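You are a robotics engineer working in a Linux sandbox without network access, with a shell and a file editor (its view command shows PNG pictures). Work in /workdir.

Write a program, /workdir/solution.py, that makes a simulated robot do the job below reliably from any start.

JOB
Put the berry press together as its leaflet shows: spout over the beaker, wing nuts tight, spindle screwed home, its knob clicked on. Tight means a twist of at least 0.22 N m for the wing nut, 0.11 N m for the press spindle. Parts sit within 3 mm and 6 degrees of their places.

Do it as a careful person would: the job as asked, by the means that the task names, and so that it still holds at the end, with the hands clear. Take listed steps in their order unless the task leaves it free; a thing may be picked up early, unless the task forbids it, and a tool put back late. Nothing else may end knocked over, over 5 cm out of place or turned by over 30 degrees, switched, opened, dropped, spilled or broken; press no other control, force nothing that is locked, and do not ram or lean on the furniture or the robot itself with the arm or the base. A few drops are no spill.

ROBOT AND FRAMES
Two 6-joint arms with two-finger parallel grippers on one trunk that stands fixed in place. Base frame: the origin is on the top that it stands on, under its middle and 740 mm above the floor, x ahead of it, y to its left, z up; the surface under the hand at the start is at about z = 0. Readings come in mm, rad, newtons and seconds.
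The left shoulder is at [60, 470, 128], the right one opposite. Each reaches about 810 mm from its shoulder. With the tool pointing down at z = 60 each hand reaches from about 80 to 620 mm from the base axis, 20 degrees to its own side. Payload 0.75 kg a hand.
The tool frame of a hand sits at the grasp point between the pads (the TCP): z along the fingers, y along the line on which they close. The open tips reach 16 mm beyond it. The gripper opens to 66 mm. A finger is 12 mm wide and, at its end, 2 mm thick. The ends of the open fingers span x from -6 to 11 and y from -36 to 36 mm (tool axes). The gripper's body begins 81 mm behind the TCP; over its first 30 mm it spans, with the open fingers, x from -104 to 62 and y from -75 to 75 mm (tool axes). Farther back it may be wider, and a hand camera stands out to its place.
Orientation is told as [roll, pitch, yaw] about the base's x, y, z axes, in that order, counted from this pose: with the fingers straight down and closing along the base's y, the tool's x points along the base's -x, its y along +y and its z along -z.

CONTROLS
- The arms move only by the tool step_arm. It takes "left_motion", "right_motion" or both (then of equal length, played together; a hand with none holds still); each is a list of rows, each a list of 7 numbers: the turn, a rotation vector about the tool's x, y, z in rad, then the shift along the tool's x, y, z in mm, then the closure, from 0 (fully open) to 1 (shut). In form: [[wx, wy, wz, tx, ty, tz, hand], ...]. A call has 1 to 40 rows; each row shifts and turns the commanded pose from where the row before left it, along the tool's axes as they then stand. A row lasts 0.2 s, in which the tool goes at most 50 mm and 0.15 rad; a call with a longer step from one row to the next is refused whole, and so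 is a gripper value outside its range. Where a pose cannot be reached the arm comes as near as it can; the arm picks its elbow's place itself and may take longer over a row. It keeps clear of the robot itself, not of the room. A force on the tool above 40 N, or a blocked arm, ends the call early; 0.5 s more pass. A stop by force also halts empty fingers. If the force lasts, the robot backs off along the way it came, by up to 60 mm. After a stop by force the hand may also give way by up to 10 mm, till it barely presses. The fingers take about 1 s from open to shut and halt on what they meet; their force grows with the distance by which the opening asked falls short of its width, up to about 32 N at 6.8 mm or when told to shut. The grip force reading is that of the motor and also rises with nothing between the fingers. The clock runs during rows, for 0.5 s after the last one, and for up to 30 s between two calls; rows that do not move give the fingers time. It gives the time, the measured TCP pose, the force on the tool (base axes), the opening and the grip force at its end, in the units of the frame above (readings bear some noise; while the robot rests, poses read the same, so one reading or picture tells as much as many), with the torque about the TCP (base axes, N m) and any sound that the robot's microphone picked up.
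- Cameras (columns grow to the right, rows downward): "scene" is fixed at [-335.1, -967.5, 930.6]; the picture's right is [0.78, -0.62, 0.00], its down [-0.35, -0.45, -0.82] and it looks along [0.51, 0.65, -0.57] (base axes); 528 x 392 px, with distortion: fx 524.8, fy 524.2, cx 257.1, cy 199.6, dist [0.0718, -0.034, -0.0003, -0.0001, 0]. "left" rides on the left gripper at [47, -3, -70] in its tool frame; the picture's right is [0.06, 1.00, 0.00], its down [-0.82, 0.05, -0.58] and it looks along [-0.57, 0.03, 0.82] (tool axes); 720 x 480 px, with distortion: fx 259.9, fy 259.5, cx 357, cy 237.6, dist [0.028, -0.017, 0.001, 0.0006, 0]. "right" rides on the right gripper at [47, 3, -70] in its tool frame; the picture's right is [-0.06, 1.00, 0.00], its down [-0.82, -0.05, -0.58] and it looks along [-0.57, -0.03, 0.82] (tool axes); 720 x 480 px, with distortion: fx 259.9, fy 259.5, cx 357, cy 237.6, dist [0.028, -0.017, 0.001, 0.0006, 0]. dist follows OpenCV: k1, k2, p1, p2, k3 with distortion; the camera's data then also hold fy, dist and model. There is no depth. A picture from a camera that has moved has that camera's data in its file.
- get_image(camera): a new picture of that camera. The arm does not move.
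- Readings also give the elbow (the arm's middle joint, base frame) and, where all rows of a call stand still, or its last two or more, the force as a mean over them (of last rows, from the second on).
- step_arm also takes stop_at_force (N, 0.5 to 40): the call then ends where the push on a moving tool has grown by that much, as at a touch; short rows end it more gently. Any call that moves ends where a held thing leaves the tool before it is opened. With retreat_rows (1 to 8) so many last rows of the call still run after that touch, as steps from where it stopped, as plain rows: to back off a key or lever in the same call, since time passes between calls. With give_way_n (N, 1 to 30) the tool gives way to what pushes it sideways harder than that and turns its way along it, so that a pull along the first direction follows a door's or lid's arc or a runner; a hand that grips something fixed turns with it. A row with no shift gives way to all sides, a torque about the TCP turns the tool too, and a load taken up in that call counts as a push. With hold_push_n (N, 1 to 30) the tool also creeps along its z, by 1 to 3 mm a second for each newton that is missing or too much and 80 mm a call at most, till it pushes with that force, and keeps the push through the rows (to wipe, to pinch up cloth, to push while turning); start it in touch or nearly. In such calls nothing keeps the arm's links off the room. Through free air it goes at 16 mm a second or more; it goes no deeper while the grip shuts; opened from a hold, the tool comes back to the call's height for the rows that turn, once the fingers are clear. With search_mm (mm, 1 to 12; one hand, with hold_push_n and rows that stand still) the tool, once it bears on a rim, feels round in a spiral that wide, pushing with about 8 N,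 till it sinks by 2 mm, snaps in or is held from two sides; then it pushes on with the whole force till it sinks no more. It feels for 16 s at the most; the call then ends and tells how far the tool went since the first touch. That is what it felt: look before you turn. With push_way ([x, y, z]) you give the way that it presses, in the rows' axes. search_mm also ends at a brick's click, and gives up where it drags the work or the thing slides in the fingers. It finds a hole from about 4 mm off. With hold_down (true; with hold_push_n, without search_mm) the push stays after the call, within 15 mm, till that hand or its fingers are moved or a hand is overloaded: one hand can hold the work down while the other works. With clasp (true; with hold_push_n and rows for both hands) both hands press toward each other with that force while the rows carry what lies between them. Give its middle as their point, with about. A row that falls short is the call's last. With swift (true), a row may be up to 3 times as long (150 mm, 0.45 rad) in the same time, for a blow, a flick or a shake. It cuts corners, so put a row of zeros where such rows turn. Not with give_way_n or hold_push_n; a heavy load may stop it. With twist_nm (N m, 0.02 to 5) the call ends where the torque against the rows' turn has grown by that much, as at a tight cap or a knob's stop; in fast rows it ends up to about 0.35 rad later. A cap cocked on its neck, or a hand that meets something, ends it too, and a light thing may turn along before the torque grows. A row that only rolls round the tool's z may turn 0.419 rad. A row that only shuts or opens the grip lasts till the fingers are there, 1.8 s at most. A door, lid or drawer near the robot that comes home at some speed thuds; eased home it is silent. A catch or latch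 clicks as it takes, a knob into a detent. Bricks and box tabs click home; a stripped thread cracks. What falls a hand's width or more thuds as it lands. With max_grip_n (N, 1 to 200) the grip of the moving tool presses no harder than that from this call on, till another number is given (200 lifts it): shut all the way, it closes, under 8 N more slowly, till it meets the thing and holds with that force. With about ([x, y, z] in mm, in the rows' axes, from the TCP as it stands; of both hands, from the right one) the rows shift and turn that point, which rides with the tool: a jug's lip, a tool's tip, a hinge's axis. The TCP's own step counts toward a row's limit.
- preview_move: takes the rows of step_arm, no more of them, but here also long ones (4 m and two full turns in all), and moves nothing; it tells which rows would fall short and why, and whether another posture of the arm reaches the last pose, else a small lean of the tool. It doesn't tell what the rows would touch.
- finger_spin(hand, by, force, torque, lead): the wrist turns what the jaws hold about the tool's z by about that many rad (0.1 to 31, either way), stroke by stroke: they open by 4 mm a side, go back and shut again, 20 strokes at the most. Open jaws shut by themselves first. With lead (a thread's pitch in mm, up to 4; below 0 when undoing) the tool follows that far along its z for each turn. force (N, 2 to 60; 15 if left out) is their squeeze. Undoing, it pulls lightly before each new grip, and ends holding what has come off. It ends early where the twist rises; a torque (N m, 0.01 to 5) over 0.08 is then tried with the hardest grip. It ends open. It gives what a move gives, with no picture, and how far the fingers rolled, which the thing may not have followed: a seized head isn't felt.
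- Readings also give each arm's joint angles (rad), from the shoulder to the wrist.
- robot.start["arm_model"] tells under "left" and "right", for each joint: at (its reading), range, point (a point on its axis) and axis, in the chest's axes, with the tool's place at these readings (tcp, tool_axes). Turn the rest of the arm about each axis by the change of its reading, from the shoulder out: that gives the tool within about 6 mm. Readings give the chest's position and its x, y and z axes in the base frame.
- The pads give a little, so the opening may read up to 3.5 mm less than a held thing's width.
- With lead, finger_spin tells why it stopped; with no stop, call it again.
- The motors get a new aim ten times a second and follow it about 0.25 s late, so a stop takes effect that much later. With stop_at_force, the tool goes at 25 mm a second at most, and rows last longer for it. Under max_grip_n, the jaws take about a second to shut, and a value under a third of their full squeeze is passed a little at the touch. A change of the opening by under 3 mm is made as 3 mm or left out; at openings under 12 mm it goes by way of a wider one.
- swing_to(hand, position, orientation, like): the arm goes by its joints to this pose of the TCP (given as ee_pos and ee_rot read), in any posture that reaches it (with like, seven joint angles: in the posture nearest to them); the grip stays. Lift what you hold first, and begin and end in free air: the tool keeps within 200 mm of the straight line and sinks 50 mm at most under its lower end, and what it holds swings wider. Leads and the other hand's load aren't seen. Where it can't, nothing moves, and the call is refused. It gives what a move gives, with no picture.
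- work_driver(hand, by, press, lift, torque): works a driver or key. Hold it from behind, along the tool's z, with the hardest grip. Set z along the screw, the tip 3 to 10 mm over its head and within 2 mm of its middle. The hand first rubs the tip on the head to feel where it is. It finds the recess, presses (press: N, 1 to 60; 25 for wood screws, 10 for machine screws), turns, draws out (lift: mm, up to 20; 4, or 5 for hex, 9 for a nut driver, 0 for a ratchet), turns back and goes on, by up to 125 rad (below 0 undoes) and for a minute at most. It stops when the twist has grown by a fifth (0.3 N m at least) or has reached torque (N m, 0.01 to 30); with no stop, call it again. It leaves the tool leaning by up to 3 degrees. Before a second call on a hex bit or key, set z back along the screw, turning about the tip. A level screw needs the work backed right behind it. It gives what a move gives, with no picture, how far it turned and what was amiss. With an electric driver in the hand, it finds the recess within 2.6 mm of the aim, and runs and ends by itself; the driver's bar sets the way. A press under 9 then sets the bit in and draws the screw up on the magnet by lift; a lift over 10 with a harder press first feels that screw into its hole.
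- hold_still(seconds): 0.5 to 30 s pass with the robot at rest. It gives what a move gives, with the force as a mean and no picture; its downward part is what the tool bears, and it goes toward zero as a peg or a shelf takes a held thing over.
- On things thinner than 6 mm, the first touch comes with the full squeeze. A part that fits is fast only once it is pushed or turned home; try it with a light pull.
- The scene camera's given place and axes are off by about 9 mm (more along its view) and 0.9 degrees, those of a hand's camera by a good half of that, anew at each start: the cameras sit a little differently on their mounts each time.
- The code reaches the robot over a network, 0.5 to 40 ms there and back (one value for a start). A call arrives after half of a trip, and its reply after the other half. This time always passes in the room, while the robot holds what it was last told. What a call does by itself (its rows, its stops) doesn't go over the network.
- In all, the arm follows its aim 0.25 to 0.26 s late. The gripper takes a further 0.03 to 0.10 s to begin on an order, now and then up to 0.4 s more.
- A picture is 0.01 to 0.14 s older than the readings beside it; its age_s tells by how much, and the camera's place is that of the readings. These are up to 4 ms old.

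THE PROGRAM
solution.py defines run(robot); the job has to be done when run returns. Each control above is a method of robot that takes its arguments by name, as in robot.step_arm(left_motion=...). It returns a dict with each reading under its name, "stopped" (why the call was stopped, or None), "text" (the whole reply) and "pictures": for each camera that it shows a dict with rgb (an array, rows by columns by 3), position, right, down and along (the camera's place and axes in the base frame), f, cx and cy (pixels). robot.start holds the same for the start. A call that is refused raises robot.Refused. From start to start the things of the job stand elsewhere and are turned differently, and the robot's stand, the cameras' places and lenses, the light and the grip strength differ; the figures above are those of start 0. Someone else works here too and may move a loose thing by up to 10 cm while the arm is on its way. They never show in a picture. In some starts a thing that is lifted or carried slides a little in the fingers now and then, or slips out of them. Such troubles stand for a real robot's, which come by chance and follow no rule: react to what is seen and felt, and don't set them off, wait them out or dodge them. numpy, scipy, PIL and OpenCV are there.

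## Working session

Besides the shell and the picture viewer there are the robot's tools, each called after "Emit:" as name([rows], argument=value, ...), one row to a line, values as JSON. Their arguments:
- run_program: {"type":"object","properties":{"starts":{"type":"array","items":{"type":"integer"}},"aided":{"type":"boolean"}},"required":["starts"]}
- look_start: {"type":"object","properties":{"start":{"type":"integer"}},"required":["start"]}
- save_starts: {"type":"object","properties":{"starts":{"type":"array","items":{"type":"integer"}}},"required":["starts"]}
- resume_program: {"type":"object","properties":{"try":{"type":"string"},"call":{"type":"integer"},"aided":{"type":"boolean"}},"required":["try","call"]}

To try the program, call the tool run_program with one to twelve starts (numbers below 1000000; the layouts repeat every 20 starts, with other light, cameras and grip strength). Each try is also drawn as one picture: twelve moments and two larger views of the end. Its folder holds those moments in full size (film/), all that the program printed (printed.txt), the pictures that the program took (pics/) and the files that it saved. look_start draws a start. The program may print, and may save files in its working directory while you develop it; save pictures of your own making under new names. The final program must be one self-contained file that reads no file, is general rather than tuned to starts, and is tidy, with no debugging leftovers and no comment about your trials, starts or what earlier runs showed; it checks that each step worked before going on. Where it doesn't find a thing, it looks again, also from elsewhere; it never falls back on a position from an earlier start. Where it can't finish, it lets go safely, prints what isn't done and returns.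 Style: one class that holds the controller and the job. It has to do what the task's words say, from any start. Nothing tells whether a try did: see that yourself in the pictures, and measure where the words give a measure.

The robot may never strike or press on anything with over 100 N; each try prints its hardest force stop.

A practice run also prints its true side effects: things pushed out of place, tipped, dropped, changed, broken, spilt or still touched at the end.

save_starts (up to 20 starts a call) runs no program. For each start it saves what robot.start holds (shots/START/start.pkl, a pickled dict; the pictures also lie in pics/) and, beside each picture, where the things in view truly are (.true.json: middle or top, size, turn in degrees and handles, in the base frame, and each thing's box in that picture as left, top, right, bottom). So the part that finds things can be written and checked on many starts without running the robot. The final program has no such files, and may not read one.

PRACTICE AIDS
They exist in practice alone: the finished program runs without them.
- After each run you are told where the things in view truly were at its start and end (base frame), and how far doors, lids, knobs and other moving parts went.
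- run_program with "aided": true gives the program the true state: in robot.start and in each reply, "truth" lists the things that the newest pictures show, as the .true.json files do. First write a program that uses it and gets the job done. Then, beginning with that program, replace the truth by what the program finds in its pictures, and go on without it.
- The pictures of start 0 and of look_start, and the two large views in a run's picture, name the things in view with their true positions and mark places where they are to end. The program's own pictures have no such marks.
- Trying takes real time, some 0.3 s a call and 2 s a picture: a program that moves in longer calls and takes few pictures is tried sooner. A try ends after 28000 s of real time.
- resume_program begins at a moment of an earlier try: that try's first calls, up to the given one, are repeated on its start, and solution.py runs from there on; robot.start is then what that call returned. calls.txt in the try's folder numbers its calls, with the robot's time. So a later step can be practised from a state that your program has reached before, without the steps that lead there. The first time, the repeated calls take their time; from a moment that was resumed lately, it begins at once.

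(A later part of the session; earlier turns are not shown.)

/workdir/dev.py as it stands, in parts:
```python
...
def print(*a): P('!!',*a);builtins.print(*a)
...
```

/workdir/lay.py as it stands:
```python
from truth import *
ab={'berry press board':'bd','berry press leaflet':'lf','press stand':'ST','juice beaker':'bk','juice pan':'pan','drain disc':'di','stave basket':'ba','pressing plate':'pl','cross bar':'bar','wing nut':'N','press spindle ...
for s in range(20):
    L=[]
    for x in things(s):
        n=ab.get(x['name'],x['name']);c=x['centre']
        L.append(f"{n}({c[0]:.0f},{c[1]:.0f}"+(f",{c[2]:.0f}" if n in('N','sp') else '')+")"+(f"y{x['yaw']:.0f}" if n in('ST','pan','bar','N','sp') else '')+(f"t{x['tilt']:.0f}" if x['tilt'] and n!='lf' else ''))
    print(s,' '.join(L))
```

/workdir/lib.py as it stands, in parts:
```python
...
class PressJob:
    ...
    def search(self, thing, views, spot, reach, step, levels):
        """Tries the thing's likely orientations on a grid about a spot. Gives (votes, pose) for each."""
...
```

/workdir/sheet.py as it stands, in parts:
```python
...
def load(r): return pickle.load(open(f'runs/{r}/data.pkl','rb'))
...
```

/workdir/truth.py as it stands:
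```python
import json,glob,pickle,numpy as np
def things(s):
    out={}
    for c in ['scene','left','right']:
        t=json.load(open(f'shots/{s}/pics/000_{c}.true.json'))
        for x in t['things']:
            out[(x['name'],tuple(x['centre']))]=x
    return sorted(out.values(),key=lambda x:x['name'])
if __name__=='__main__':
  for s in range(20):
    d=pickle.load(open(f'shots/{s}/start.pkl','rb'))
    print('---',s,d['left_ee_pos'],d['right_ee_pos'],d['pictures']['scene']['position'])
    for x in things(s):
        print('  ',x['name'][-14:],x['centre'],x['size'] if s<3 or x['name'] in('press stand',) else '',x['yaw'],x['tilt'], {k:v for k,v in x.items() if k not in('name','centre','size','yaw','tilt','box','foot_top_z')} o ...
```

```bash
cd /workdir && cat src/g_plan.py src/h_see.py
```

```text
    # ------------------------------------------------------------ planning

    def bodies(self, without=()):
        return [(thing.shape, thing.pose) for thing in self.things.values()
                if thing.pose is not None and not any(thing is other for other in without)]

    def room(self, without=()):
        """A distance grid of all that can be hit. Table and board lie a little lower in it, so
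        that the fingertips may come close to them."""
        cell, origin, size = 4.0, np.array([-100, -660, -12.0]), np.array([220, 330, 115])
        grid = np.tile(np.minimum(origin[2] + cell * np.arange(size[2]) + SUNK, 60).astype(np.float32), (*size[:2], 1))
        for body, T in self.bodies(without) + [(self.shapes["robot"], pose())]:
            T = shifted(T, -SUNK * Z) if body is self.shapes["board"] else T
            skin = apply(T, body.skin)
            low = np.clip((skin.min(0) - 48 - origin) // cell, 0, size).astype(int)
            high = np.clip((skin.max(0) + 52 - origin) // cell, 0, size).astype(int)
            part = grid[low[0]:high[0], low[1]:high[1], low[2]:high[2]]
            nodes = origin + cell * (low + np.indices(part.shape).reshape(3, -1).T)
            np.minimum(part, distance_to(body, apply(inv(T), nodes)).reshape(part.shape), out=part)
        return Record(grid=grid, origin=origin, cell=cell)

    def finger_points(self, opening):
        one = self.shapes["finger"].skin + opening / 2 * Y
        return np.vstack([one, one * [1, -1, 1]])

    def hand_points(self, opening, load=None):
        """Points on the hand and what it holds, each with the extra room that it needs."""
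        fingers, palm = self.finger_points(opening), self.shapes["palm"].skin
        parts = [np.c_[fingers, np.clip((10 - fingers[:, 2]) / 20, 0, 3)], np.c_[palm, np.full(len(palm), 5)]]
        if load is not None:
            parts.append(np.c_[apply(load.in_hand, load.shape.skin), np.zeros(len(load.shape.skin))])
        return np.vstack(parts)

    def above_support(self, T, opening, thing):
        """The tool pose, raised if need be so that the fingertips clear what the thing lies on."""
        board = self.things["board"]

        def height(points):
            local = apply(inv(board.pose), points)
            return min(local[:, 2].min(), distance_to(board.shape, local).min())

        free = height(apply(T, self.finger_points(opening))) - np.clip(height(apply(thing.pose, thing.shape.skin)), -5, 5)
        return shifted(T, max(1.2 - free, 0) * Z)

    def clearance(self, room, arm, path, hand):
        """The least distance of the hand and the forearm from the room along a path."""
        points = []
        for q in path:
            T, _, joints = chain(arm.shoulder, q)
            points += [np.c_[apply(T, hand[:, :3]), hand[:, 3]], np.c_[np.linspace(*joints[2:4], 8), np.full(8, 38)]]
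        points = np.vstack(points)
        return (np.minimum(distance_to(room, points[:, :3]), points[:, 2] + SUNK) - points[:, 3]).min()

    def route(self, arm, end, room):
        """A free path to the given joint angles: direct, or by way of raised postures."""
        hand, start = self.hand_points(self.width(arm), arm.held), arm.goal
        near = [self.clearance(room, arm, [q], hand) - 1.5 for q in (start, end)]

        def free(a, b):
            path = self.sweep(arm, a, b, 0.6)
            for q in path[len(path) // 2:] + path[:len(path) // 2]:
                need = min(ROUTE_MARGIN, *(room_there + 60 * abs(q - there).max() for room_there, there in zip(near, (start, end))))
                if self.clearance(room, arm, [q], hand) < need:
                    return False
            return True

        def raised(q, by):
            T = chain(arm.shoulder, q)[0]
            inward = unit((arm.shoulder - T[:3, 3]) * [1, 1, 0])
            for back in (0, 30, 60, 100, 150):
                q_up, spare = joints_for(arm.shoulder, shifted(T, by * Z + back * inward))
                if spare > 10:
                    break
            return np.clip(q_up, JOINT_LOW, JOINT_HIGH)

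        def detours():
            yield []
            for by in (40, 90, 150, 220):
                yield from ([raised((start + end) / 2, by)], [raised(start, by)], [raised(end, by)],
                            [raised(start, by), raised(end, by)])
            random = np.random.default_rng(0)
            for _ in range(200):
                yield [raised(q + random.normal(0, 0.2, 6), random.uniform(30, 250)) for q in (start, end)]

        for stops in detours():
            legs = list(zip([start] + stops, stops + [end]))
            if all(free(a, b) for a, b in legs):
                return [q for a, b in legs for q in self.sweep(arm, a, b)]
        raise Trouble(f"no free way for the {arm.name} arm")

    def travel(self, arm, end, room=None):
        """Takes the arm to a posture, where what it had learnt about its last one no longer holds."""
        arm.lead, arm.noise, arm.doubt = np.zeros((2, 6)), np.zeros(6), POSTURE_DOUBT
        self.follow(arm, self.route(arm, end, room or self.room([arm.held])))

    def go(self, arm, T):
        """Takes the tool to a pose, with the other arm out of the way."""
        q, spare = joints_for(arm.shoulder, T)
        if spare < 0:
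            raise Trouble(f"the {arm.name} arm cannot reach that far")
        room = self.room([arm.held])
        for other in self.arms:
            if other is not arm:
                self.park(other)
        self.travel(arm, q, room)

    def park(self, arm):
        if abs(arm.goal - SURVEY[0] * arm.signs).max() > 0.1:
            self.travel(arm, SURVEY[0] * arm.signs)

    def holds(self, kind, most=90):
        """The poses that the tool can have in a part's frame while it holds the part."""
        for spot, lean, side in product(KINDS[kind].grips, range(-most, most + 1, 5), (1, -1)):
            if lean % 10 and abs(lean) > 45:
                continue
            y, z = side * spot.across, turn(lean * DEG * spot.across) @ -Z
            T = pose(spot.at - (16 - spot.depth) * z, np.c_[np.cross(y, z), y, z])
            body = self.shapes[kind]
            if all(distance_to(body, apply(T, self.finger_points(w))).min() > least
                   for w, least in ((spot.width + 1, -1.5), (min(spot.width + 10, OPEN), 0.8))):
                yield Record(tool=T, width=spot.width, cost=(lean * DEG) ** 2 + spot.cost)

    def best_access(self, arm, room, tools, opening, lift, limit=np.inf):
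        """Of several tool poses, the best one at which the hand can come, close or open, and go.
        It comes or goes along its own axis with open fingers, and straight up by the given lift."""
        rated = []
        for T in tools:
            stations = [joints_for(arm.shoulder, S) for S in (T, shifted(T, lift * Z), shifted(T, -BACK_OFF * T[:3, 2]))]
            if abs(np.ptp([q for q, _ in stations], axis=0)).max() < 1:
                rated.append((np.mean([reach_cost(*s) for s in stations]), T, [q for q, _ in stations]))
        best, hand = Record(cost=limit, tool=None), self.hand_points(opening)
        for cost, T, (there, above, behind) in sorted(rated, key=lambda item: item[0]):
            if cost >= best.cost:
                break
            free = self.clearance(room, arm, [there], hand)
            if free >= MARGIN:
                free = min(free, self.clearance(room, arm, [above, behind, (there + above) / 2, (there + behind) / 2], hand))
                cost += max(0, 1 - (free - MARGIN) / 6)
            if free >= MARGIN and cost < best.cost:
                best = Record(cost=cost, tool=T)
        return best

    def plan_move(self, thing, source, target, lift, room, arms=None):
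        """The best arm and grip to take a part from one pose to another, or None."""
        kind, best = KINDS[thing.kind], None
        for hold in sorted(self.holds(thing.kind), key=lambda hold: hold.cost):
            for arm in arms or self.arms:
                limit = (best.cost if best else np.inf) - hold.cost
                picks = [source @ pose(rot=turn(a * Z)) @ hold.tool for a in kind.pick_yaws]
                pick = self.best_access(arm, room, picks, min(hold.width + 2 * PICK_PLAY, OPEN), PICK_LIFT, limit)
                if pick.tool is None:
                    continue
                tilt = angle(pick.tool[:3, 2], -Z) ** 2
                places = [target @ pose(rot=turn(a * Z)) @ hold.tool for a in kind.yaws]
                place = self.best_access(arm, room, places, min(hold.width + 2 * PLACE_PLAY, OPEN), lift, limit - pick.cost - tilt)
                if place.tool is not None:
                    best = Record(arm=arm, width=hold.width, pick=inv(source) @ pick.tool, place=inv(target) @ place.tool,
                                  cost=hold.cost + tilt + pick.cost + place.cost)
        return best

    # ------------------------------------------------------------ seeing

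    def look(self, arm):
        picture = self.robot.get_image(camera=arm.name)["pictures"][arm.name]
        view = new_view(picture, arm=arm, read=self.read_joints(arm), noise=arm.noise, opening=self.width(arm))
        self.locate_view(view)
        if arm.held:
            arm.held.pose = view.tool @ arm.held.in_hand
        return view

    def locate_view(self, view):
        arm = view.arm
        view.tool, axes, points = chain(arm.shoulder, view.read + arm.offsets + view.noise)
        view.twists, view.camera = twists(axes, points), view.tool @ arm.mount
        view.fingers = [(self.shapes["finger"], view.tool @ pose(side * (view.opening / 2 - 0.5) * Y, np.diag([1, side, 1])))
                        for side in (1, -1)]

    def edges_of(self, view, thing, reach):
        others = self.bodies([thing, self.things.get("board")]) + view.fingers
        return find_edges(view, outline(view, thing.shape, thing.pose, others), reach)

    def adjust(self, views, doubts, sigmas=(4, 2, 1.2, 0.8), matches=(), noise=0.15 * DEG):
        """Fits things and cameras to the edges in the views; with matches, also the arms' calibration.

        doubts lists (thing, spread): how far it may turn about and shift along the base axes. A
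        thing that is mounted or held moves along with the stand or the hand. Each thing gets a
        score, the share of its edges that were found, and the views' joint errors are corrected.
        """
        spreads = []

        def unknowns(spread):
            spreads.append(np.broadcast_to(spread, 6))
            return slice(6 * len(spreads) - 6, 6 * len(spreads))

        for view in views:
            view.slot = unknowns(noise)
        slots = {thing.name: unknowns(spread) for thing, spread in doubts}
        calibrated = [(arm, unknowns(3 * DEG), unknowns([0.5 * DEG] * 3 + [5] * 3)) for arm in self.arms if matches]
        x, stiffness = np.zeros(6 * len(spreads)), np.concatenate(spreads) ** -2.0

        def camera_motion(view):
            J = np.zeros((6, len(x)))
            J[:, view.slot] = view.twists
            for arm, offsets, mount in calibrated:
                if arm is view.arm:
                    J[:, offsets], J[:, mount] = view.twists, free_twists(view.camera[:3, :3].T, view.camera[:3, 3])
            return J

        def thing_motion(thing):
            J = np.zeros((6, len(x)))
            for mover in (thing, thing.base):
                if mover is not None and mover.name in slots:
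                    J[:, slots[mover.name]] = free_twists(np.eye(3), apply(mover.pose, mover.shape.middle))
            return J + sum(camera_motion(view) for view in views if view.arm.held is thing)

        for sigma in sigmas:
            sights = [(view, thing, self.edges_of(view, thing, int(2 * sigma + 2))) for view in views for thing, _ in doubts]
            for _ in range(3):
                H, g = np.diag(stiffness), -stiffness * x
                cameras = {id(view): camera_motion(view) for view in views}
                motions = {name: thing_motion(thing) for name, thing in self.things.items() if thing.base or name in slots}
                terms = [(motions[thing.name] - cameras[id(view)], *edge_equations(view, edges, thing.pose, sigma)[:2])
                         for view, thing, edges in sights if len(edges.local)]
                terms += [(cameras[id(match.first)] - cameras[id(match.second)], *ray_equations(match, sigma)) for match in matches]
                for J, h, b in terms:
                    H += J.T @ h @ J
                    g += J.T @ b
                step = np.linalg.solve(H, g)
                x = x + step
                for name, J in motions.items():
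                    thing, twist = self.things[name], J @ step
                    middle = apply(thing.pose, thing.shape.middle)
                    thing.pose = shifted(turned(thing.pose, twist[:3], middle), twist[3:] + np.cross(twist[:3], middle))
                for arm, offsets, mount in calibrated:
                    arm.offsets = arm.offsets + step[offsets]
                    arm.mount = arm.mount @ pose(step[mount][3:], turn(step[mount][:3]))
                for view in views:
                    view.noise = view.noise + step[view.slot]
                    self.locate_view(view)
        variance = np.diag(np.linalg.inv(H))
        for thing, _ in doubts:
            found = [(edges.weight @ edge_equations(view, edges, thing.pose, 1)[2], edges.weight.sum())
                     for view, seen, edges in sights if seen is thing and len(edges.local)]
            agreeing, thing.evidence = np.sum([(0, 0), *found], 0)
            thing.score, thing.spread = agreeing / (thing.evidence + 3), np.sqrt(variance[slots[thing.name]])

    def observe(self, arm, doubts, sigmas=(4, 2, 1.2, 0.8)):
        """Takes a picture and corrects the things, the hand and what it holds by it."""
        view = self.look(arm)
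        self.adjust([view], doubts, sigmas, noise=arm.doubt)
        arm.goal, arm.noise, arm.doubt = arm.goal + view.noise - arm.noise, view.noise, READING_DOUBT
        if arm.held:
            arm.held.in_hand = inv(view.tool) @ arm.held.pose
        return view

    def observe_press(self, arm, thing, spread, sigmas=(4, 2, 1.2, 0.8)):
        """Measures a part against the stand and what is mounted on it."""
        stand = self.things["stand"]
        mounted = [(part, doubt(0.05, 0.25)) for part in self.things.values() if part.base and part is not thing]
        self.observe(arm, [(thing, spread), (stand, doubt(0.03, 0.4, 0.1, 0.1)), *mounted], sigmas)
        if stand.evidence > 60 and stand.score < POOR_FIT:
            stand.lost = True
            raise Trouble("the stand is not where it was")
```

```bash
cd /workdir && cat src/i_find.py
```

```text
    # ------------------------------------------------------------ finding

    def calibrate(self, views):
        """Fits the joint offsets and camera mounts so that the rays to shared features meet."""
        spots, self.matches = [features(view) for view in views], []
        for (first, a), (second, b) in combinations(zip(views, spots), 2):
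            if first.camera[:3, 2] @ second.camera[:3, 2] > 0.3:
                a, b = shared_rays(a, b)
                if len(a):
                    self.matches.append(Record(first=first, second=second, a=a, b=b))
        self.adjust(views, [], (20, 10, 5, 2, 1, 0.8), self.matches, noise=0.1 * DEG)

    def mask(self, views, thing, level):
        """Marks the pixels in which nothing else that is known stands above a level."""
        others = self.bodies([thing, self.things["board"]]) + [(self.shapes["robot"], pose())]
        for view in views:
            view.free = free_pixels(view, others, level)

    def balance_colours(self, views):
        """Finds each camera's colour cast from the grey board."""
        board = self.things["board"]
        top = apply(board.pose, board.shape.skin[board.shape.normals[:, 2] > 0.9])
        for arm in self.arms:
            hues = []
            for view in (view for view in views if view.arm is arm):
                pixels, _, seen = project(view, top)
                u, v = pixels[seen].astype(int).T
                hues.append(view.hue[v, u][view.free[v, u]])
            arm.cast = (np.median(np.vstack(hues), 0) - BOARD_HUE).astype(np.float32)

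    def likely_spots(self, thing, views, count):
        """Places on the table where the views show the thing's colour among short edges."""
        grid = np.stack(np.meshgrid(np.arange(40, 700, 6.0), np.arange(-640, 640, 6.0), [BOARD_TOP + 8], indexing="ij"), -1)[:, :, 0]
        total, weights = np.zeros(grid.shape[:2]), np.full(grid.shape[:2], 0.5)
        for view in views:
            blurred = cv2.GaussianBlur(view.edges, (0, 0), 5)
            busy = np.sqrt(np.maximum(blurred[..., 0] - 0.9 * np.hypot(blurred[..., 1], blurred[..., 2]), 0))
            likely = cv2.GaussianBlur(colour_fit(view.hue - view.arm.cast, LOOKS[thing.kind].colour) * busy * view.free, (0, 0), 2)
            pixels, depth, seen = project(view, grid.reshape(-1, 3))
            found = sampled(np.dstack([likely, view.free.astype(np.float32)]), pixels.reshape(*total.shape, 2))
            weight = (seen * np.minimum(300 / depth, 1.3) ** 2).reshape(total.shape)
            total += weight * found[..., 0]
            weights += weight * found[..., 1]
        rating = ndimage.gaussian_filter(total / weights, thing.shape.radius / 11)
        peaks = np.flatnonzero(rating == ndimage.maximum_filter(rating, 7))
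        peaks = peaks[np.argsort(-rating.ravel()[peaks])[:count]]
        return grid.reshape(-1, 3)[peaks] * [1, 1, 0]

    def best_views(self, views, point, count):
        """The nearest views in which a point lies free."""
        def rating(view):
            pixels, depth, seen = project(view, [point])
            u, v = np.clip(pixels[0], 12, view.size - 13).astype(int)
            return seen[0] * view.free[v - 12:v + 13, u - 12:u + 13].mean() / (depth[0] + 150)

        return sorted((view for view in views if rating(view)), key=rating, reverse=True)[:count]

    def search(self, thing, views, spot, reach, step, levels):
        """Tries the thing's likely orientations on a grid about a spot. Gives (votes, pose) for each."""
        shifts = np.array(list(product(*(np.arange(-r, r + 1, step) for r in reach), levels)))
        fields, board, turns = [], self.things["board"], LOOKS[thing.kind].turns
        for view in views:
            blur = np.clip(0.6 * step * view.focal[0] / np.linalg.norm(view.camera[:3, 3] - spot), 1.2, 6)
            field = 2.5 * blur * cv2.GaussianBlur(view.edges * view.free[..., None], (0, 0), blur)
            fields.append(np.dstack([view.free.astype(np.float32), field[..., 1:]]))
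        if LOOKS[thing.kind].tilts:
            local = apply(inv(board.pose), spot)
            margins = board.shape.high[:2] - abs(local[:2])
            side = abs(margins).argmin()
            if abs(margins[side]) < thing.shape.radius + 20:
                axis = np.cross(Z, np.sign(local[side]) * board.pose[:3, side])
                turns = turns + [turn(tilt * DEG * axis) @ rot for tilt in LOOKS[thing.kind].tilts for rot in turns]
        results = []
        for rot in turns:
            T = pose(spot - rot @ thing.shape.middle * [1, 1, 0] - (thing.shape.skin @ rot[2]).min() * Z, rot)
            votes, length = sum(edge_votes(view, field, thing.shape, T, shifts) for view, field in zip(views, fields))
            votes = votes / (length + 0.6 * length.max() + 0.2)
            results.append((votes.max(), shifted(T, shifts[votes.argmax()])))
        return sorted(results, key=lambda result: -result[0])

    def rate(self, thing, views):
        """Refines a guessed pose. Rates it by the edges that were found and by the colour within them."""
        colour = LOOKS[thing.kind].colour
        if colour:
            views = self.best_views(views, apply(thing.pose, thing.shape.middle), 6)
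        self.adjust(views, [(thing, doubt(8, 6))], (5, 3, 2, 1.2, 0.8), noise=1e-6)
        skin, normals = apply(thing.pose, thing.shape.skin), thing.shape.normals @ thing.pose[:3, :3].T
        fits = [0.0]
        for view in views if colour else ():
            pixels, _, seen = project(view, skin)
            seen &= (normals * unit(view.camera[:3, 3] - skin)).sum(1) > 0.5
            u, v = pixels[seen].round().astype(int).T
            fits += list(colour_fit(view.hue[v, u] - view.arm.cast, colour)[view.free[v, u]])
        self.cf=np.mean(fits)
        return thing.score * (min(np.mean(fits) / 0.6, 1) if colour else 1)

    def find(self, thing, views, levels=(0, BOARD_TOP)):
        """Looks for a thing in the views, gives it the pose that fits best and returns its rating."""
        size, best, block = max(thing.shape.radius, 40), Record(rating=0, pose=None), self.things["block"]
        guesses = [] if thing.pose is None else [thing.pose]
        if thing.kind == "spindle" and block.pose is not None:
            guesses.append(block.pose @ pose(4 * Z))
        self.debug = []
        for thing.pose in guesses:
            self.mask(views, thing, apply(thing.pose, thing.shape.middle)[2])
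            rating = self.rate(thing, views)
            if rating > GOOD_FIT - 0.05:
                return rating
        self.mask(views, thing, max(levels) + 3)

        def try_about(spot, near, reach, step):
            for votes, thing.pose in self.search(thing, near, spot * [1, 1, 0], reach, step, levels)[:4] if near else ():
                rating = self.rate(thing, views) if votes > 0.08 else 0
                if rating: self.debug.append((votes, thing.score, self.cf, rating, apply(thing.pose, thing.shape.middle),spot))
                if rating > best.rating:
                    best.rating, best.pose = rating, thing.pose

        if not LOOKS[thing.kind].colour:
            try_about(450 * X, views, (250, 500), 12)
        else:
            for spot in self.likely_spots(thing, views, 12):
                try_about(spot, self.best_views(views, spot + 20 * Z, 4), (0.7 * size, 0.7 * size), max(size / 22, 3))
                if best.rating > GOOD_FIT:
                    break
            if best.rating:
                spot = apply(best.pose, thing.shape.middle)
                try_about(spot, self.best_views(views, spot, 5), (0.6 * size, 0.6 * size), max(size / 30, 2.5))
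        thing.pose = best.pose
        return best.rating

    def survey(self, arms):
        """Pictures of the whole table, from those survey postures that are free."""
        room, views = self.room(), []
        for arm in arms:
            self.set_opening(arm, OPEN)
            for q in SURVEY * arm.signs:
                if self.clearance(room, arm, [q], self.hand_points(OPEN)) > ROUTE_MARGIN:
                    self.travel(arm, q, room)
                    views.append(self.look(arm))
            self.park(arm)
        return views

    def look_around(self, point, arms):
        """Nearer pictures of a point from several sides."""
        arm = min(arms, key=lambda arm: np.linalg.norm(arm.shoulder - point))
        room, hand, views = self.room(), self.hand_points(OPEN), []
        self.set_opening(arm, OPEN)
        outward = unit((point - arm.shoulder) * [1, 1, 0])
        for ahead, aside in ((0.3, 0.45), (0.1, 0), (0.3, -0.45), (0.6, 0)):
            tilt, tools = ahead * np.cross(outward, Z) + aside * outward, []
            for yaw, far in product(ROUND, (190, 240, 290)):
                rot = turn(tilt) @ turn(yaw * Z) @ DOWN
                tools.append(pose(point - rot @ (arm.mount[:3, 3] + far * unit(Z - 0.18 * X)), rot))
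            rated = [(reach_cost(*joints_for(arm.shoulder, T)) + T[2, 3] / 300, T) for T in tools]
            for cost, T in sorted(rated, key=lambda item: item[0]):
                q = joints_for(arm.shoulder, T)[0]
                if cost < np.inf and T[2, 3] > 125 and self.clearance(room, arm, [q], hand) > 2 * ROUTE_MARGIN:
                    self.go(arm, T)
                    views.append(self.look(arm))
                    break
        return views

    def anchor(self, views, without=()):
        """Corrects the views by the known things, and scores these."""
        known = [thing for thing in self.things.values()
                 if thing.pose is not None and thing.kind != "leaflet" and not any(thing is other for other in without)]
        self.adjust(views, [(thing, doubt(0.05, 0.3)) for thing in known], (5, 3, 2, 1.2, 0.8), noise=0.2 * DEG)

    def locate(self, thing):
        """Finds a thing anew: from near where it was last, then all over the table."""
        arms, last = [arm for arm in self.arms if not arm.held], thing.pose
        mounted = [(part, inv(last) @ part.pose) for part in self.things.values() if part.base is thing]
        away = [thing] + [part for part, _ in mounted] + [arm.held for arm in self.arms]
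        views = []
        for stage in range(3):
            if stage == 1 or last is None:
                views += self.survey(arms)
            else:
                views += self.look_around(apply(last, thing.shape.middle) * [1, 1, 0] + 20 * Z, arms)
            self.anchor(views, away)
            for part, _ in mounted:
                part.pose = None
            rating = self.find(thing, views, (0, BOARD_TOP, BASE_TOP))
            last = thing.pose = last if thing.pose is None else thing.pose
            for part, T in mounted:
                part.pose = thing.pose @ T
            if rating > FAIR_FIT:
                thing.lost = False
                return
        raise Trouble(f"the {thing.kind} was not found")

    def take_stock(self):
        """Surveys the table, calibrates the arms and finds all things."""
        for arm in self.arms:
            self.sync(arm)
            T = self.goal(arm)
            self.slide(arm, shifted(T, 50 * Z + 40 * unit((arm.shoulder - T[:3, 3]) * [1, 1, 0])), free=False)
            self.follow(arm, self.sweep(arm, arm.goal, SURVEY[0] * arm.signs))
        views = self.survey(self.arms)
        self.calibrate(views)
        for thing in self.things.values():
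            rating = self.find(thing, views, (0, BOARD_TOP) if LOOKS[thing.kind].colour else [0])
            if rating < FAIR_FIT:
                thing.pose = None
            if thing.kind == "board":
                if thing.pose is None:
                    raise Trouble("the board was not found")
                self.balance_colours(views)
        found = [(thing, doubt(2, 2)) for thing in self.things.values() if thing.pose is not None and thing.kind != "leaflet"]
        self.adjust(views, found, (2, 1.2, 0.8), self.matches, noise=0.1 * DEG)
```

```bash
cd /workdir && cat src/j_job.py dev.py mkdev.sh mklib.sh
```

```text
    # ------------------------------------------------------------ taking and placing parts

    def seat_pose(self, seat):
        return pose(apply(self.things[seat.on].pose, seat.at), self.things["stand"].pose[:3, :3])

    def draw_back(self, arm, by=BACK_OFF):
        T = self.tool(arm)
        self.slide(arm, shifted(T, -by * T[:3, 2]), 8, free=False)

    def let_go(self, arm, opening):
        self.set_opening(arm, min(opening, OPEN))
        if arm.held:
            arm.held.pose, arm.held = self.tool(arm) @ arm.held.in_hand, None
        self.draw_back(arm)

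    def take(self, thing, plan):
        """Picks a part up and measures how it lies in the hand."""
        arm, opening = plan.arm, min(plan.width + 2 * PICK_PLAY, OPEN)

        def grip_pose(back):
            T = self.above_support(thing.pose @ plan.pick, opening, thing)
            return shifted(T, -back * T[:3, 2])

        self.set_opening(arm, opening)
        self.go(arm, grip_pose(BACK_OFF))
        thing.lost = True
        for back, spread, sigmas in ((12, doubt(3, 4), (6, 4, 2, 1.2, 0.8)), (0, doubt(1, 1), (3, 1.5, 0.8))):
            expected = thing.pose
            self.observe(arm, [(thing, spread)], sigmas)
            if thing.score < POOR_FIT or max(np.divide(gap(expected, thing.pose), (12, 14 * DEG))) > 1:
                raise Trouble(f"the {thing.kind} is not where it was")
            self.slide(arm, grip_pose(back), 8 if back else 4)
        self.settle(arm, 1.5, tries=2)
        self.set_opening(arm, 0, KINDS[thing.kind].force)
        if abs(self.width(arm) - plan.width) > 4:
            self.let_go(arm, opening)
            raise Trouble(f"the fingers missed the {thing.kind}")
        T = self.tool(arm)
        thing.in_hand, thing.base, thing.lost, thing.source = inv(T) @ thing.pose, None, False, thing.pose
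        arm.held, arm.plan, arm.grip = thing, plan, self.width(arm)
        self.slide(arm, shifted(T, PICK_LIFT * Z), 8, free=False)
        self.observe(arm, [(thing, doubt(5, 3))], (6, 4, 2, 1.2, 0.8))

    def holding(self, arm):
        return arm.held is not None and abs(self.width(arm) - arm.grip) < 4

    def put(self, arm, seat):
        """Lowers the held part onto its seat, watching both, and lets it go."""
        thing, plan = arm.held, arm.plan

        def over_seat(height, aside=(0, 0)):
            return self.seat_pose(seat) @ pose([*aside, height]) @ plan.place @ inv(plan.pick) @ inv(thing.in_hand)

        def offset(spread, sigmas=(3, 1.5, 0.8)):
            if not self.holding(arm):
                raise Trouble(f"the {thing.kind} has slipped in the fingers")
            self.observe_press(arm, thing, spread, sigmas)
            return apply(inv(self.seat_pose(seat)), thing.pose[:3, 3])

        def enters():
            """Presses the part lightly on its seat's rim, and wipes it round there if it does not go in."""
            for radius in (0, 1.5, 3):
                height = seat.contact - 6
                self.slide(arm, over_seat(height), 3, free=False)
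                if radius:
                    spiral = [radius * np.sin(a / 4) * np.array([np.cos(a), np.sin(a)]) for a in np.linspace(0, 4 * np.pi, 25)]
                    self.follow(arm, [joints_for(arm.shoulder, over_seat(height, aside))[0] for aside in spiral])
                if offset(doubt(3, 2))[2] < seat.contact - 3:
                    return True
            return False

        self.go(arm, over_seat(seat.lift))
        offset(doubt(5, 3), (6, 4, 2, 1.2, 0.8))
        for _ in range(3):
            for _ in range(5):
                self.slide(arm, over_seat(seat.contact + 4), 6)
                if np.linalg.norm(offset(doubt(1.5, 1))[:2]) < seat.play:
                    break
            if enters():
                for height in (-1.5, -5):
                    self.slide(arm, over_seat(height), 4, free=False)
                    if offset(doubt(2, 1.5))[2] < 2:
                        return self.let_go(arm, plan.width + 2 * PLACE_PLAY)
            self.slide(arm, over_seat(seat.contact + 8), 6, free=False)
            offset(doubt(3, 2))
        raise Trouble(f"the {thing.kind} does not go onto its seat")

    def confirm_seat(self, arm, thing, seat):
        """Checks that a part that was let go sits in its place; from then on it belongs to the stand."""
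        self.observe_press(arm, thing, doubt(2, 2))
        off = inv(self.seat_pose(seat)) @ thing.pose
        if thing.score > POOR_FIT and abs(off[2, 3]) < 3 and angle(off[:3, 2], Z) < 6 * DEG:
            thing.pose = self.seat_pose(seat) @ pose(off[:3, 3] * [1, 1, 0], turn(upright(off[:3, 2], Z)) @ off[:3, :3])
            self.observe_press(arm, thing, doubt(0.05, 1.5, 2, 0.3), (2, 1.2, 0.8))
            if np.linalg.norm(apply(inv(self.seat_pose(seat)), thing.pose[:3, 3])[:2]) < 2.4:
                thing.base = self.things["stand"]
                return
        thing.lost = thing.score < FAIR_FIT
        raise Trouble(f"the {thing.kind} does not sit in its place")

    def mount(self, seat):
        """Brings a part of the right kind onto a seat."""
        arm = next((arm for arm in self.arms if arm.held), None)
        if arm is None:
            loose = [thing for thing in self.things.values() if thing.kind == seat.kind and not thing.base]
            for thing in loose:
                if thing.pose is None:
                    self.locate(thing)
            plans = [(self.plan_move(thing, thing.pose, self.seat_pose(seat), seat.lift, self.room([thing])), thing) for thing in loose]
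            plans = [(plan, thing) for plan, thing in plans if plan]
            if not plans:
                raise Trouble(f"no grip takes the {seat.kind} to its seat")
            plan, thing = min(plans, key=lambda item: item[0].cost)
            self.take(thing, plan)
            arm = plan.arm
        thing = arm.held
        self.put(arm, seat)
        self.confirm_seat(arm, thing, seat)
        return thing

    # ------------------------------------------------------------ screwing and pressing

    def reach_down(self, point, behind):
        """The nearer arm, and its most upright tool orientation with the TCP a distance behind a point."""
        arm = min(self.arms, key=lambda arm: np.linalg.norm(arm.shoulder - point))
        out = unit((point - arm.shoulder) * [1, 1, 0])
        for lean in np.arange(0, 31) * DEG:
            y, z = np.cross(Z, out), np.sin(lean) * out - np.cos(lean) * Z
            rot = np.c_[np.cross(y, z), y, z]
            if joints_for(arm.shoulder, pose(point - (behind + 28) * z, rot))[1] > 8:
                return arm, rot
        raise Trouble("the press is out of reach")

    def twist(self, arm, T, rows, torque):
        """Rolls the hand on to a pose. Returns whether the given torque stopped it."""
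        end = joints_for(arm.shoulder, T)[0]
        stopped = self.play(arm, np.linspace(arm.goal, end, rows + 1)[1:], twist_nm=torque)
        if stopped and "torque" not in stopped:
            raise Trouble(f"the {arm.name} arm was stopped: {stopped}")
        return bool(stopped)

    def roll_back(self, arm, T):
        self.follow(arm, self.sweep(arm, arm.goal, joints_for(arm.shoulder, T)[0], 1.8))

    def height_on_stand(self, arm, part, yaw=0.1):
        """Measures how far a part has been screwed down."""
        self.observe_press(arm, part, doubt(0.2, 0.25, yaw, 1.5))
        if part.score < POOR_FIT / 2:
            part.base, part.lost = None, True
            raise Trouble(f"the {part.kind} has come off")
        return apply(inv(self.things["stand"].pose), part.pose[:3, 3])[2]

    def tighten_nut(self, nut):
        """Drives the wings round with the half-open fingers as with a fork, half a turn at a stroke."""
        arm, rot = self.reach_down(apply(nut.pose, 14 * Z), 11)

        def fork(roll, back=0):
            return pose(apply(nut.pose, 14 * Z) - (11 + back) * rot[:, 2], rot @ turn(roll * Z))

        def between_wings():
            x, y, _ = nut.pose[:3, 1] @ rot
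            return wrap(np.arctan2(-x, y) + 1.35, np.pi) - 1.35

        self.set_opening(arm, 50)
        self.go(arm, fork(between_wings(), 28))
        self.height_on_stand(arm, nut, 15)
        for _ in range(24):
            self.slide(arm, fork(between_wings()), 8)
            self.set_opening(arm, 24, 15)
            tight = self.twist(arm, fork(2.35), 39, 0.1)
            if tight:
                tight = self.twist(arm, fork(self.joints(arm)[5] + 0.55), 39, NUT_TWIST)
            y = self.tool(arm)[:3, 1]
            nut.pose = pose(nut.pose[:3, 3], turn((np.arctan2(y[1], y[0]) - 33 * DEG) * Z))
            self.set_opening(arm, 50)
            self.roll_back(arm, fork(between_wings()))
            if self.height_on_stand(arm, nut, 15) < NUT_HOME + 2 and tight:
                return self.draw_back(arm, 28)
        raise Trouble("the wing nut does not tighten")

    def screw_spindle(self, spindle):
        """Turns the spindle by its collar, a third of a turn at a stroke, until it is home and tight."""
        arm, rot = self.reach_down(apply(spindle.pose, COLLAR * Z), 8)

        def grip(roll, back=0):
            return pose(apply(spindle.pose, COLLAR * Z) - (8 + back) * rot[:, 2], rot @ turn(roll * Z))

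        self.set_opening(arm, 44)
        self.go(arm, grip(-1, 28))
        self.height_on_stand(arm, spindle)
        snug = False
        for _ in range(30):
            self.slide(arm, grip(-0.4 if snug else -1), 6)
            self.set_opening(arm, 0, 30 if snug else 10)
            if self.width(arm) < 24:
                raise Trouble("the fingers missed the spindle")
            stopped = self.twist(arm, grip(0.4), 39, SPINDLE_TWIST) if snug else self.twist(arm, shifted(grip(1.1), -Z), 18, 0.12)
            tight, snug = snug and stopped, stopped
            self.set_opening(arm, 44)
            self.roll_back(arm, grip(-0.4 if snug else -1))
            if self.height_on_stand(arm, spindle) < SPINDLE_HOME + 2.5 and tight:
                return self.draw_back(arm, 28)
        raise Trouble("the spindle does not screw home")

    def click_knob(self, knob):
        """Presses on the knob with the shut fingers, harder and harder, until it clicks."""
        arm, rot = self.reach_down(apply(knob.pose, KNOB_TOP * Z), 16)

        def above(height):
            return pose(apply(knob.pose, (KNOB_TOP + height) * Z) - 16 * rot[:, 2], rot)

        self.set_opening(arm, OPEN)
        self.go(arm, above(20))
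        self.height_on_stand(arm, knob)
        self.set_opening(arm, 0, 20)
        self.slide(arm, above(5), 4)
        self.settle(arm, 1.5)
        for push in (14, 22, 30):
            self.play(arm, [], rest=14, hold_push_n=push, push_way=(-Z @ rot).tolist())
            if self.clicked:
                break
        self.sync(arm)
        self.slide(arm, above(22), 6, free=False)
        if not self.clicked:
            raise Trouble("the knob did not click")

    # ------------------------------------------------------------ the job

    def back_out(self, arm):
        """Moves a hand that is near something to where it has more room."""
        room, hand, T = self.room([arm.held]), self.hand_points(self.width(arm), arm.held), self.tool(arm)
        if self.clearance(room, arm, [self.joints(arm)], hand) < 2 * ROUTE_MARGIN:
            ways = [Z] if arm.held else [-T[:3, 2], Z]
            moves = [(joints_for(arm.shoulder, shifted(T, far * way)), far * way) for way in ways for far in (40, 20)]
            moves = [(self.clearance(room, arm, self.sweep(arm, self.joints(arm), q)[1:], hand), by) for (q, spare), by in moves if spare > 0]
            if moves:
                self.slide(arm, shifted(T, max(moves, key=lambda move: move[0])[1]), 8, free=False)

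    def recover(self):
        """Clears the hands after a mishap and looks for what has been lost."""
        for arm in self.arms:
            if arm.held and not self.holding(arm):
                thing, arm.held = arm.held, None
                thing.pose, thing.lost = pose(self.tool(arm)[:3, 3] * [1, 1, 0], thing.source[:3, :3]), True
                self.set_opening(arm, min(arm.plan.width + 2 * PLACE_PLAY, OPEN))
            self.back_out(arm)
        for thing in self.things.values():
            if thing.lost:
                self.locate(thing)

    def assemble(self, seat):
        """Does one step of the leaflet, trying again after mishaps."""
        fasten = dict(nut=self.tighten_nut, spindle=self.screw_spindle, knob=self.click_knob).get(seat.kind)
        part = None
        for attempt in range(ATTEMPTS):
            try:
                if attempt:
                    self.recover()
                if part is None or not part.base:
                    self.clicked = False
                    part = self.mount(seat)
                return fasten and fasten(part)
            except Trouble as trouble:
                print(f"The {seat.kind} needs another try: {trouble}")
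        raise Trouble(f"the {seat.kind} could not be fitted")

    def run(self):
        steps = list(SEATS)
        try:
            self.take_stock()
            if self.things["stand"].pose is None:
                self.locate(self.things["stand"])
            while steps:
                self.assemble(steps[0])
                steps.pop(0)
        except Trouble as trouble:
            print(f"Stopped, as {trouble}. Not done:", ", ".join(seat.kind for seat in steps))
        for arm in self.arms:
            self.park(arm)


def run(robot):
    PressJob(robot).run()


# ======== development harness
import pickle,os,sys,time,traceback,builtins
np.set_printoptions(precision=1,suppress=True,linewidth=200)
LOG=open('log.txt','a')
def P(*a): builtins.print(*a,file=LOG,flush=True)
def print(*a): P('!!',*a);builtins.print(*a)
TN={'board':'board','leaflet':'leaflet','stand':'press stand','beaker':'beaker','pan':'pan','disc':'disc','basket':'basket','plate':'plate','bar':'cross bar','nut':'wing nut','spindle':'press spindle','knob':'knob','block':'block'}
class Proxy:
    def __init__(s,robot,n=0): s.r=robot;s.start=robot.start;s.Refused=robot.Refused;s.n=n;s.truth=robot.start.get('truth');s.f=open('replies.txt','a')
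    def __getattr__(s,k):
        def f(**a):
            r=getattr(s.r,k)(**a);s.n+=1
            if k=='get_image': s.truth=r.get('truth')
            h=a.get('hand') or ('left' if 'left_motion' in a else 'right')
            d={x:(len(y) if x.endswith('motion') else y) for x,y in a.items() if x not in('position','orientation','like')}
            extra=[l for l in r['text'].split('\n') if not l.startswith(('left','right','chest','time_s'))] if k!='get_image' else ''
            builtins.print(s.n,k,d,r.get('time_s'),r.get(h+'_ee_pos'),r.get(h+'_ee_rot'),'F',r.get(h+'_ft_force'),'T',r.get(h+'_wrist_torque'),'w',r.get(h+'_width'),r.get(h+'_gripper_force'),extra,file=s.f,flush=True)
            if extra and k!='get_image' and [l for l in extra if not l.startswith(('truth','picture','stops so far'))]: P('  #',s.n,str(extra)[:200])
            return r
        return f
def draw(job,view,things):
    im=view.rgb[...,::-1].copy()
    for th in things:
        if th.pose is None: continue
        e=job.edges_of(view,th,3)
        if not len(e.local): continue
        for x,a in zip(e.pixels,edge_equations(view,e,th.pose,1)[2]): cv2.circle(im,(int(x[0]*16),int(x[1]*16)),12,(0,255,0) if a>.4 else (255,0,255),-1,cv2.LINE_AA,4)
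    return im
def centre(th): return apply(th.pose,{'stand':[0,-30,99.5],'pan':[0,-15,10.5],'knob':[0,0,11.5]}.get(th.kind,th.shape.middle))
class Dev(PressJob):
    def true(s,th):
        T=[t for t in s.robot.truth or [] if t['name'].endswith(TN[th.kind])]
        return min(T,key=lambda t:np.linalg.norm(centre(th)-t['centre'])) if T else None
    def observe(s,arm,doubts,sigmas=(4,2,1.2,.8)):
        v=super().observe(arm,doubts,sigmas);th=doubts[0][0];st=s.things['stand'];f=sys._getframe(1)
        if f.f_code.co_name=='observe_press': f=f.f_back
        who=f.f_code.co_name+('<'+f.f_back.f_code.co_name if f.f_code.co_name in('offset','height_on_stand') else '')
        line=f"{s.robot.n} t{s.reading['time_s']:.0f} {arm.name[0]} {who} {th.name} sc {th.score:.2f}/{th.evidence:.0f} w{s.width(arm):.1f}"
        t=s.true(th)
        if len(doubts)>1:
            D=inv(s.seat_pose(s.seat))@th.pose;line+=f" off {D[:3,3]} tilt {angle(D[:3,2],Z)/DEG:.1f} yaw {np.arctan2(D[1,0],D[0,0])/DEG:.0f} | st {st.score:.2f}/{st.evidence:.0f}"
            u=s.true(st)
            if t and u: line+=f" err {(centre(th)-centre(st)-np.subtract(t['centre'],u['centre']))@st.pose[:3,:3]} tilt {t['tilt']}"
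        else:
            line+=f" at {centre(th)} tilt {angle(th.pose[:3,2],Z)/DEG:.1f}"
            if t: line+=f" err {centre(th)-t['centre']} tilt {t['tilt']}"
        if arm.held: D=arm.plan.pick@th.in_hand;line+=f" slid {np.linalg.norm(apply(th.in_hand,th.shape.middle)-apply(inv(arm.plan.pick),th.shape.middle)):.1f}mm {gap(D,pose())[1]/DEG:.1f}deg"
        P(line);cv2.imwrite(f'o{s.robot.n:04d}.jpg',draw(s,v,[d[0] for d in doubts]),[1,88]);return v
    def find(s,th,views,*a):
        t=time.time();r=super().find(th,views,*a);P('find',th.name,f'{r:.2f} {time.time()-t:.0f}s',None if th.pose is None else (centre(th),round(angle(th.pose[:3,2],Z)/DEG)));return r
    def take(s,th,p):
        P('plan',p.arm.name,f'cost {p.cost:.2f} w {p.width} pick lean {angle((th.pose@p.pick)[:3,2],-Z)/DEG:.0f} place lean {angle(p.place[:3,2],-Z)/DEG:.0f}');return super().take(th,p)
    def twist(s,arm,T,rows,torque):
        q=s.joints(arm)[5];r=super().twist(arm,T,rows,torque);P(f'   twist {torque} {r} {q/DEG:.0f}->{s.joints(arm)[5]/DEG:.0f} w {s.width(arm)} tz {s.tool(arm)[:3,2]@s.reading[arm.name+"_wrist_torque"]:.2f} err',s.tool(arm)[:3,3]-T[:3,3]);return r
    def assemble(s,seat):
        s.seat=seat;k=[x is seat for x in SEATS].index(True);s.save(k);return super().assemble(seat)
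    def save(s,tag):
        d={k:v for k,v in vars(s).items() if k not in('robot','shapes','matches')}
        for t in s.things.values(): t.shape=None
        pickle.dump((s.robot.n,d),open(f'state_{tag}.pkl','wb'))
        for t in s.things.values(): t.shape=s.shapes[t.kind]
        P('== state',tag,s.seat.kind,'call',s.robot.n,'real',round(time.time()-T0))
T0=time.time()
def run(robot):
    try:
        if not RESUME: return Dev(Proxy(robot)).run()
        n,d=pickle.load(open(f'/workdir/runs/{RESUME[0]}/state_{RESUME[1]}.pkl','rb'));job=Dev.__new__(Dev);vars(job).update(d);job.robot=Proxy(robot,n);job.shapes=make_shapes();job.reading=robot.start;job.matches=[]
        for t in job.things.values(): t.shape=job.shapes[t.kind]
        for a in job.arms: job.sync(a)
        for seat in SEATS[RESUME[1]:RESUME[2]]: job.assemble(seat)
        for a in job.arms: job.park(a)
    except Exception: P(traceback.format_exc());raise
    finally: P('real',round(time.time()-T0))
#!/bin/sh
# usage: mkdev.sh [run first last]
sh /workdir/mklib.sh; cd /workdir; cat lib.py dev.py > solution.py
if [ -n "$1" ]; then echo "RESUME=('$1',$2,$3)" >> solution.py; else echo "RESUME=None" >> solution.py; fi
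python3 -m py_compile solution.py
cat src/[a-z]_*.py > lib.py
```

```bash
cd /workdir && cat exp11.py && python3 - <<'E'
import pickle,re
P=pickle.load(open('runs/021_start3/probe.pkl','rb'))
print(len(P))
print(P[0][3][:900])
E
python3 lay.py
```

```text
def run(robot):
    job=PressJob(robot);arm=job.arms[0];job.sync(arm);out=[]
    job.slide(arm,pose([300,430,260],DOWN),free=False)
    for yaw in range(-150,151,30):
        job.follow(arm,job.sweep(arm,arm.goal,joints_for(arm.shoulder,pose([300,430,260],turn(yaw*DEG*Z)@DOWN))[0],1.5))
        for x,y in [(x,y) for x in(150,185,220) for y in(290,340,390,470)]+[(130,0),(130,100),(170,0)]:
            if y<200 and yaw%60: continue
            R=turn(yaw*DEG*Z)@DOWN;Ts=[arm.aim]+[pose([x,y,z],R) for z in range(200,5,-10)]
            rows=[[*turn_vector(inv(a)@b),*(inv(a)@b)[:3,3],0] for a,b in zip(Ts,Ts[1:])]
            try: r=robot.preview_move(left_motion=np.array(rows).tolist());t=r['text']
            except robot.Refused as e: t='refused '+str(e)
            out.append((yaw,x,y,t))
    pickle.dump(out,open('probe.pkl','wb'))
    for o in out[40:44]: builtins.print(o)
147
every row is in reach
0 bd(347,-73) lf(614,246) bar(325,-308)y-90 di(256,135) bk(240,273) pan(407,122)y-90 sp(349,249,21)y-83t80 ST(342,-73)y-90 pl(479,-420) bl(441,239) kn(232,-306) ba(422,-258) N(505,-19,11)y-161t72 N(205,-89,17)y126t90
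1 bd(332,-14) lf(610,280) bar(319,-250)y-88 di(209,161) bk(259,326) pan(385,183)y-88 sp(415,301,58)y-88 ST(327,-14)y-88 pl(454,-325) bl(415,301) kn(238,-346) ba(414,-196) N(200,-145,17)y97t90 N(204,-239,17)y118t90
2 lf(607,225) bar(322,-381)y-88t5 di(194,101) bk(172,334)t16 pan(381,171)y-88 sp(327,328,19)y107t71 ST(235,-65)y2t1 pl(454,-312) bl(412,289) kn(198,-357) ba(409,-208) N(272,-242,17)y84t90 N(274,-321,17)y84t90
3 bd(280,26) lf(559,336) bar(257,-209)y-90 di(148,197) bk(208,386)t22 pan(341,221)y-90 sp(302,333,21)y157t80 ST(275,26)y-90 pl(440,-309)t13 bl(376,338) kn(159,-266) ba(354,-159) N(139,-69,17)y104t90 N(184,-210,17)y8t90
4 lf(615,274) bar(318,-255)y-90 di(181,327)t12 bk(298,338)t24 pan(400,175)y-90 sp(377,280,21)y61t80 ST(335,-20)y-90 pl(409,-379)t15 bl(435,292) kn(185,-366)t17 ba(473,-213) N(183,-257,9)y60t90 N(259,-315,17)y4t90
5 bd(340,80) lf(610,380) bar(318,-155)y-90 di(214,337) bk(229,444)t17 pan(393,283)y-84 sp(353,379,21)y131t80 ST(335,80)y-90 pl(412,-251) bl(435,392) kn(178,-260)t14 ba(448,-106) N(179,174,11)y125 N(230,-186,17)y-167t90
6 bd(327,61) lf(595,412) bar(344,-236)y-82 di(244,222) bk(235,398) pan(384,256)y-89 sp(185,221,19)y117t98 ST(322,60)y-89 pl(434,-235) bl(417,374) kn(205,-259) ba(440,-119) N(193,-169,17)y-105t90 N(252,-194,17)y-159t90
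7 bd(288,22) lf(562,357) bar(261,-213)y-91 di(149,193) bk(300,353) pan(353,215)y-91 sp(390,332,58)y-91 ST(283,22)y-91 pl(414,-285) bl(390,332) kn(182,-276) ba(359,-165) N(145,-68,17)y-171t90 N(411,14,17)y-92t90
8 bd(331,35) lf(608,368) bar(337,-324)y98t5 di(235,226) bk(294,396)t20 pan(388,231)y-89 sp(379,368,20)y84t75 ST(326,35)y-89 pl(302,-138) bl(421,349) kn(196,-275) ba(410,-148) N(393,-277,17)y-94t90 N(210,-180,17)y-54t90
9 bd(316,-1) lf(615,267) bar(276,-234)y-94 di(187,201) bk(280,328) pan(391,189)y-94 sp(188,301,19)y172t71 ST(308,-6)y84 pl(453,-342)t12 bl(435,303) kn(363,-351) ba(393,-218) N(219,-242,17)y0t90 N(470,-117,9)y96t132
10 bd(342,-88) lf(619,269) bar(308,-414)y-86 di(256,101) bk(248,246) pan(400,107)y-90 sp(202,174,21)y-155t80 ST(337,-88)y-90 pl(413,-398) bl(435,224) kn(191,-388)t19 ba(419,-273) N(197,-151,17)y98t90 N(202,-313,17)y93t90
11 bd(333,141) lf(610,430) bar(306,-94)y-91 di(214,314) bk(265,419) pan(398,334)y-91 sp(372,466,21)y117t78 ST(328,141)y-91 pl(432,-205) bl(435,451) kn(197,-200) ba(404,-46) N(168,174,11)y89 N(468,39,17)y80t90
12 bd(333,80) lf(618,370) bar(318,-156)y-88 di(243,267) bk(235,364) pan(387,276)y-88 sp(324,420,21)y140t80 ST(328,79)y-88 pl(493,101)t14 bl(419,394) kn(180,-182)t15 ba(413,-103) N(252,-103,17)y-145t90 N(205,1,17)y84t90
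13 bd(329,34) bar(303,-290)y113 di(185,215) bk(260,378) pan(389,229)y-90 sp(395,489,13)y141t80 ST(262,37)y87 pl(423,-255) bl(424,345) kn(197,-291) ba(465,-144) N(468,42,17)y-86t90 N(340,-113,17)y-117t90
14 lf(620,222) bar(291,-346)y-91 di(215,80) bk(182,183)t19 pan(403,109)y-91 sp(389,257,19)y87t71 ST(335,-85)y-91 pl(466,-420) bl(440,225) kn(222,-425) ba(399,-276) N(359,-384,17)y25t90 N(200,-331,17)y147t90
15 bd(340,80) lf(615,373) bar(298,-165)y-89 di(248,249) bk(198,410) pan(400,275)y-90 sp(357,393,21)y43t80 ST(335,80)y-90 pl(506,-264)t11 bl(435,392) kn(181,-128)t15 ba(415,-105) N(180,120,11)y-144t117 N(206,-225,17)y177t90
16 bd(339,77) lf(611,367) bar(309,-212)y-73 di(501,35)t11 bk(176,168)t22 pan(341,273)y105 sp(476,159,21)y81t78 ST(334,77)y-88 pl(494,-236) bl(424,392) kn(182,-94)t14 ba(436,-103) N(225,-159,17)y15t90 N(200,-235,17)y-83t90
17 bd(333,27) lf(605,312) bar(308,-208)y-91 di(208,195) bk(179,309)t25 pan(396,221)y-91 sp(472,321,24)y83t89 ST(328,27)y-91 pl(434,-333)t15 bl(432,338) kn(199,-317) ba(406,-159) N(184,-215,17)y-171t90 N(255,-241,17)y-112t90
18 bd(280,-35) lf(560,280) bar(270,-345)y-88 di(136,148) bk(173,299) pan(332,163)y-88 sp(298,277,21)y-104t80 ST(275,-35)y-88 pl(427,-335) bl(362,281) kn(246,-192) ba(363,-216) N(324,-300,17)y65t90 N(152,-149,17)y-76t90
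19 bd(281,-23) lf(564,269) bar(149,-252)y145 di(137,163) bk(205,303) pan(336,173)y-89 sp(430,13,15)y-168t90 ST(276,-24)y-89 pl(404,-324) bl(368,291) kn(194,-380)t19 ba(361,-206) N(143,-110,17)y111t90 N(315,-295,17)y63t90
```

```bash
cd /workdir && python3 - <<'E'
import pickle,re
P=pickle.load(open('runs/021_start3/probe.pkl','rb'))
import collections
print([t for y,x,yy,t in P if 'body' in t][0][:700])
tab=collections.defaultdict(dict)
for yaw,x,y,t in P:
    if 'every row' in t: v='-'
    else:
        m=re.findall(r'row (\d+)[^\n]*',t)
        first=re.search(r'[Rr]ows? (\d+)',t)
        v=(str(210-10*int(first.group(1))) if first else '?')+('' if 'body' in t else '*')
    tab[(x,y)][yaw]=v
print('      ',' '.join(f'{y:5d}' for y in range(-150,151,30)))
for k,v in tab.items(): print(k,' '.join(f'{v.get(y,""):>5}' for y in range(-150,151,30)))
E
```

```text
left hand would fall short: row 14, 15, 16, 17, 18, 19, 20 (row 14: the arm would meet the robot's body; short by 8.0 mm and 0.0 rad; no clear posture reaches the last pose from here; it does with the tool turned by [0.454, 0.262, 0.0] rad about the base axes)
        -150  -120   -90   -60   -30     0    30    60    90   120   150
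(150, 290)     -     -     -     -     -     -     -     -     -  200*  200*
(150, 340)    70    70     -    10    30    70    70    60     -    10  200*
(150, 390)    90    90    90    90    90    90    90    90    90    90  200*
(150, 470)   100   120   130   130   110   100   100   120   130   120   100
(185, 290)     -     -     -     -     -     -     -     -     -     -  200*
(185, 340)     -    30     -     -     -     -     -    20     -     -  200*
(185, 390)    90    90    90    40    10    60    90    90    90    50  200*
(185, 470)   100   100   100   100    90    70   100   100   100   100    90
(220, 290)     -     -     -     -     -     -     -     -     -     -  200*
(220, 340)     -     -     -     -     -     -     -     -     -     -  200*
(220, 390)    30     -    40     -     -     -    30     -    40     -     -
(220, 470)    40    60    60    60    30    10    40    60    60    60    30
(130, 0)           -           -           -           -        200*      
(130, 100)           -           -           -           -        200*      
(170, 0)           -           -           -           -        200*      
```

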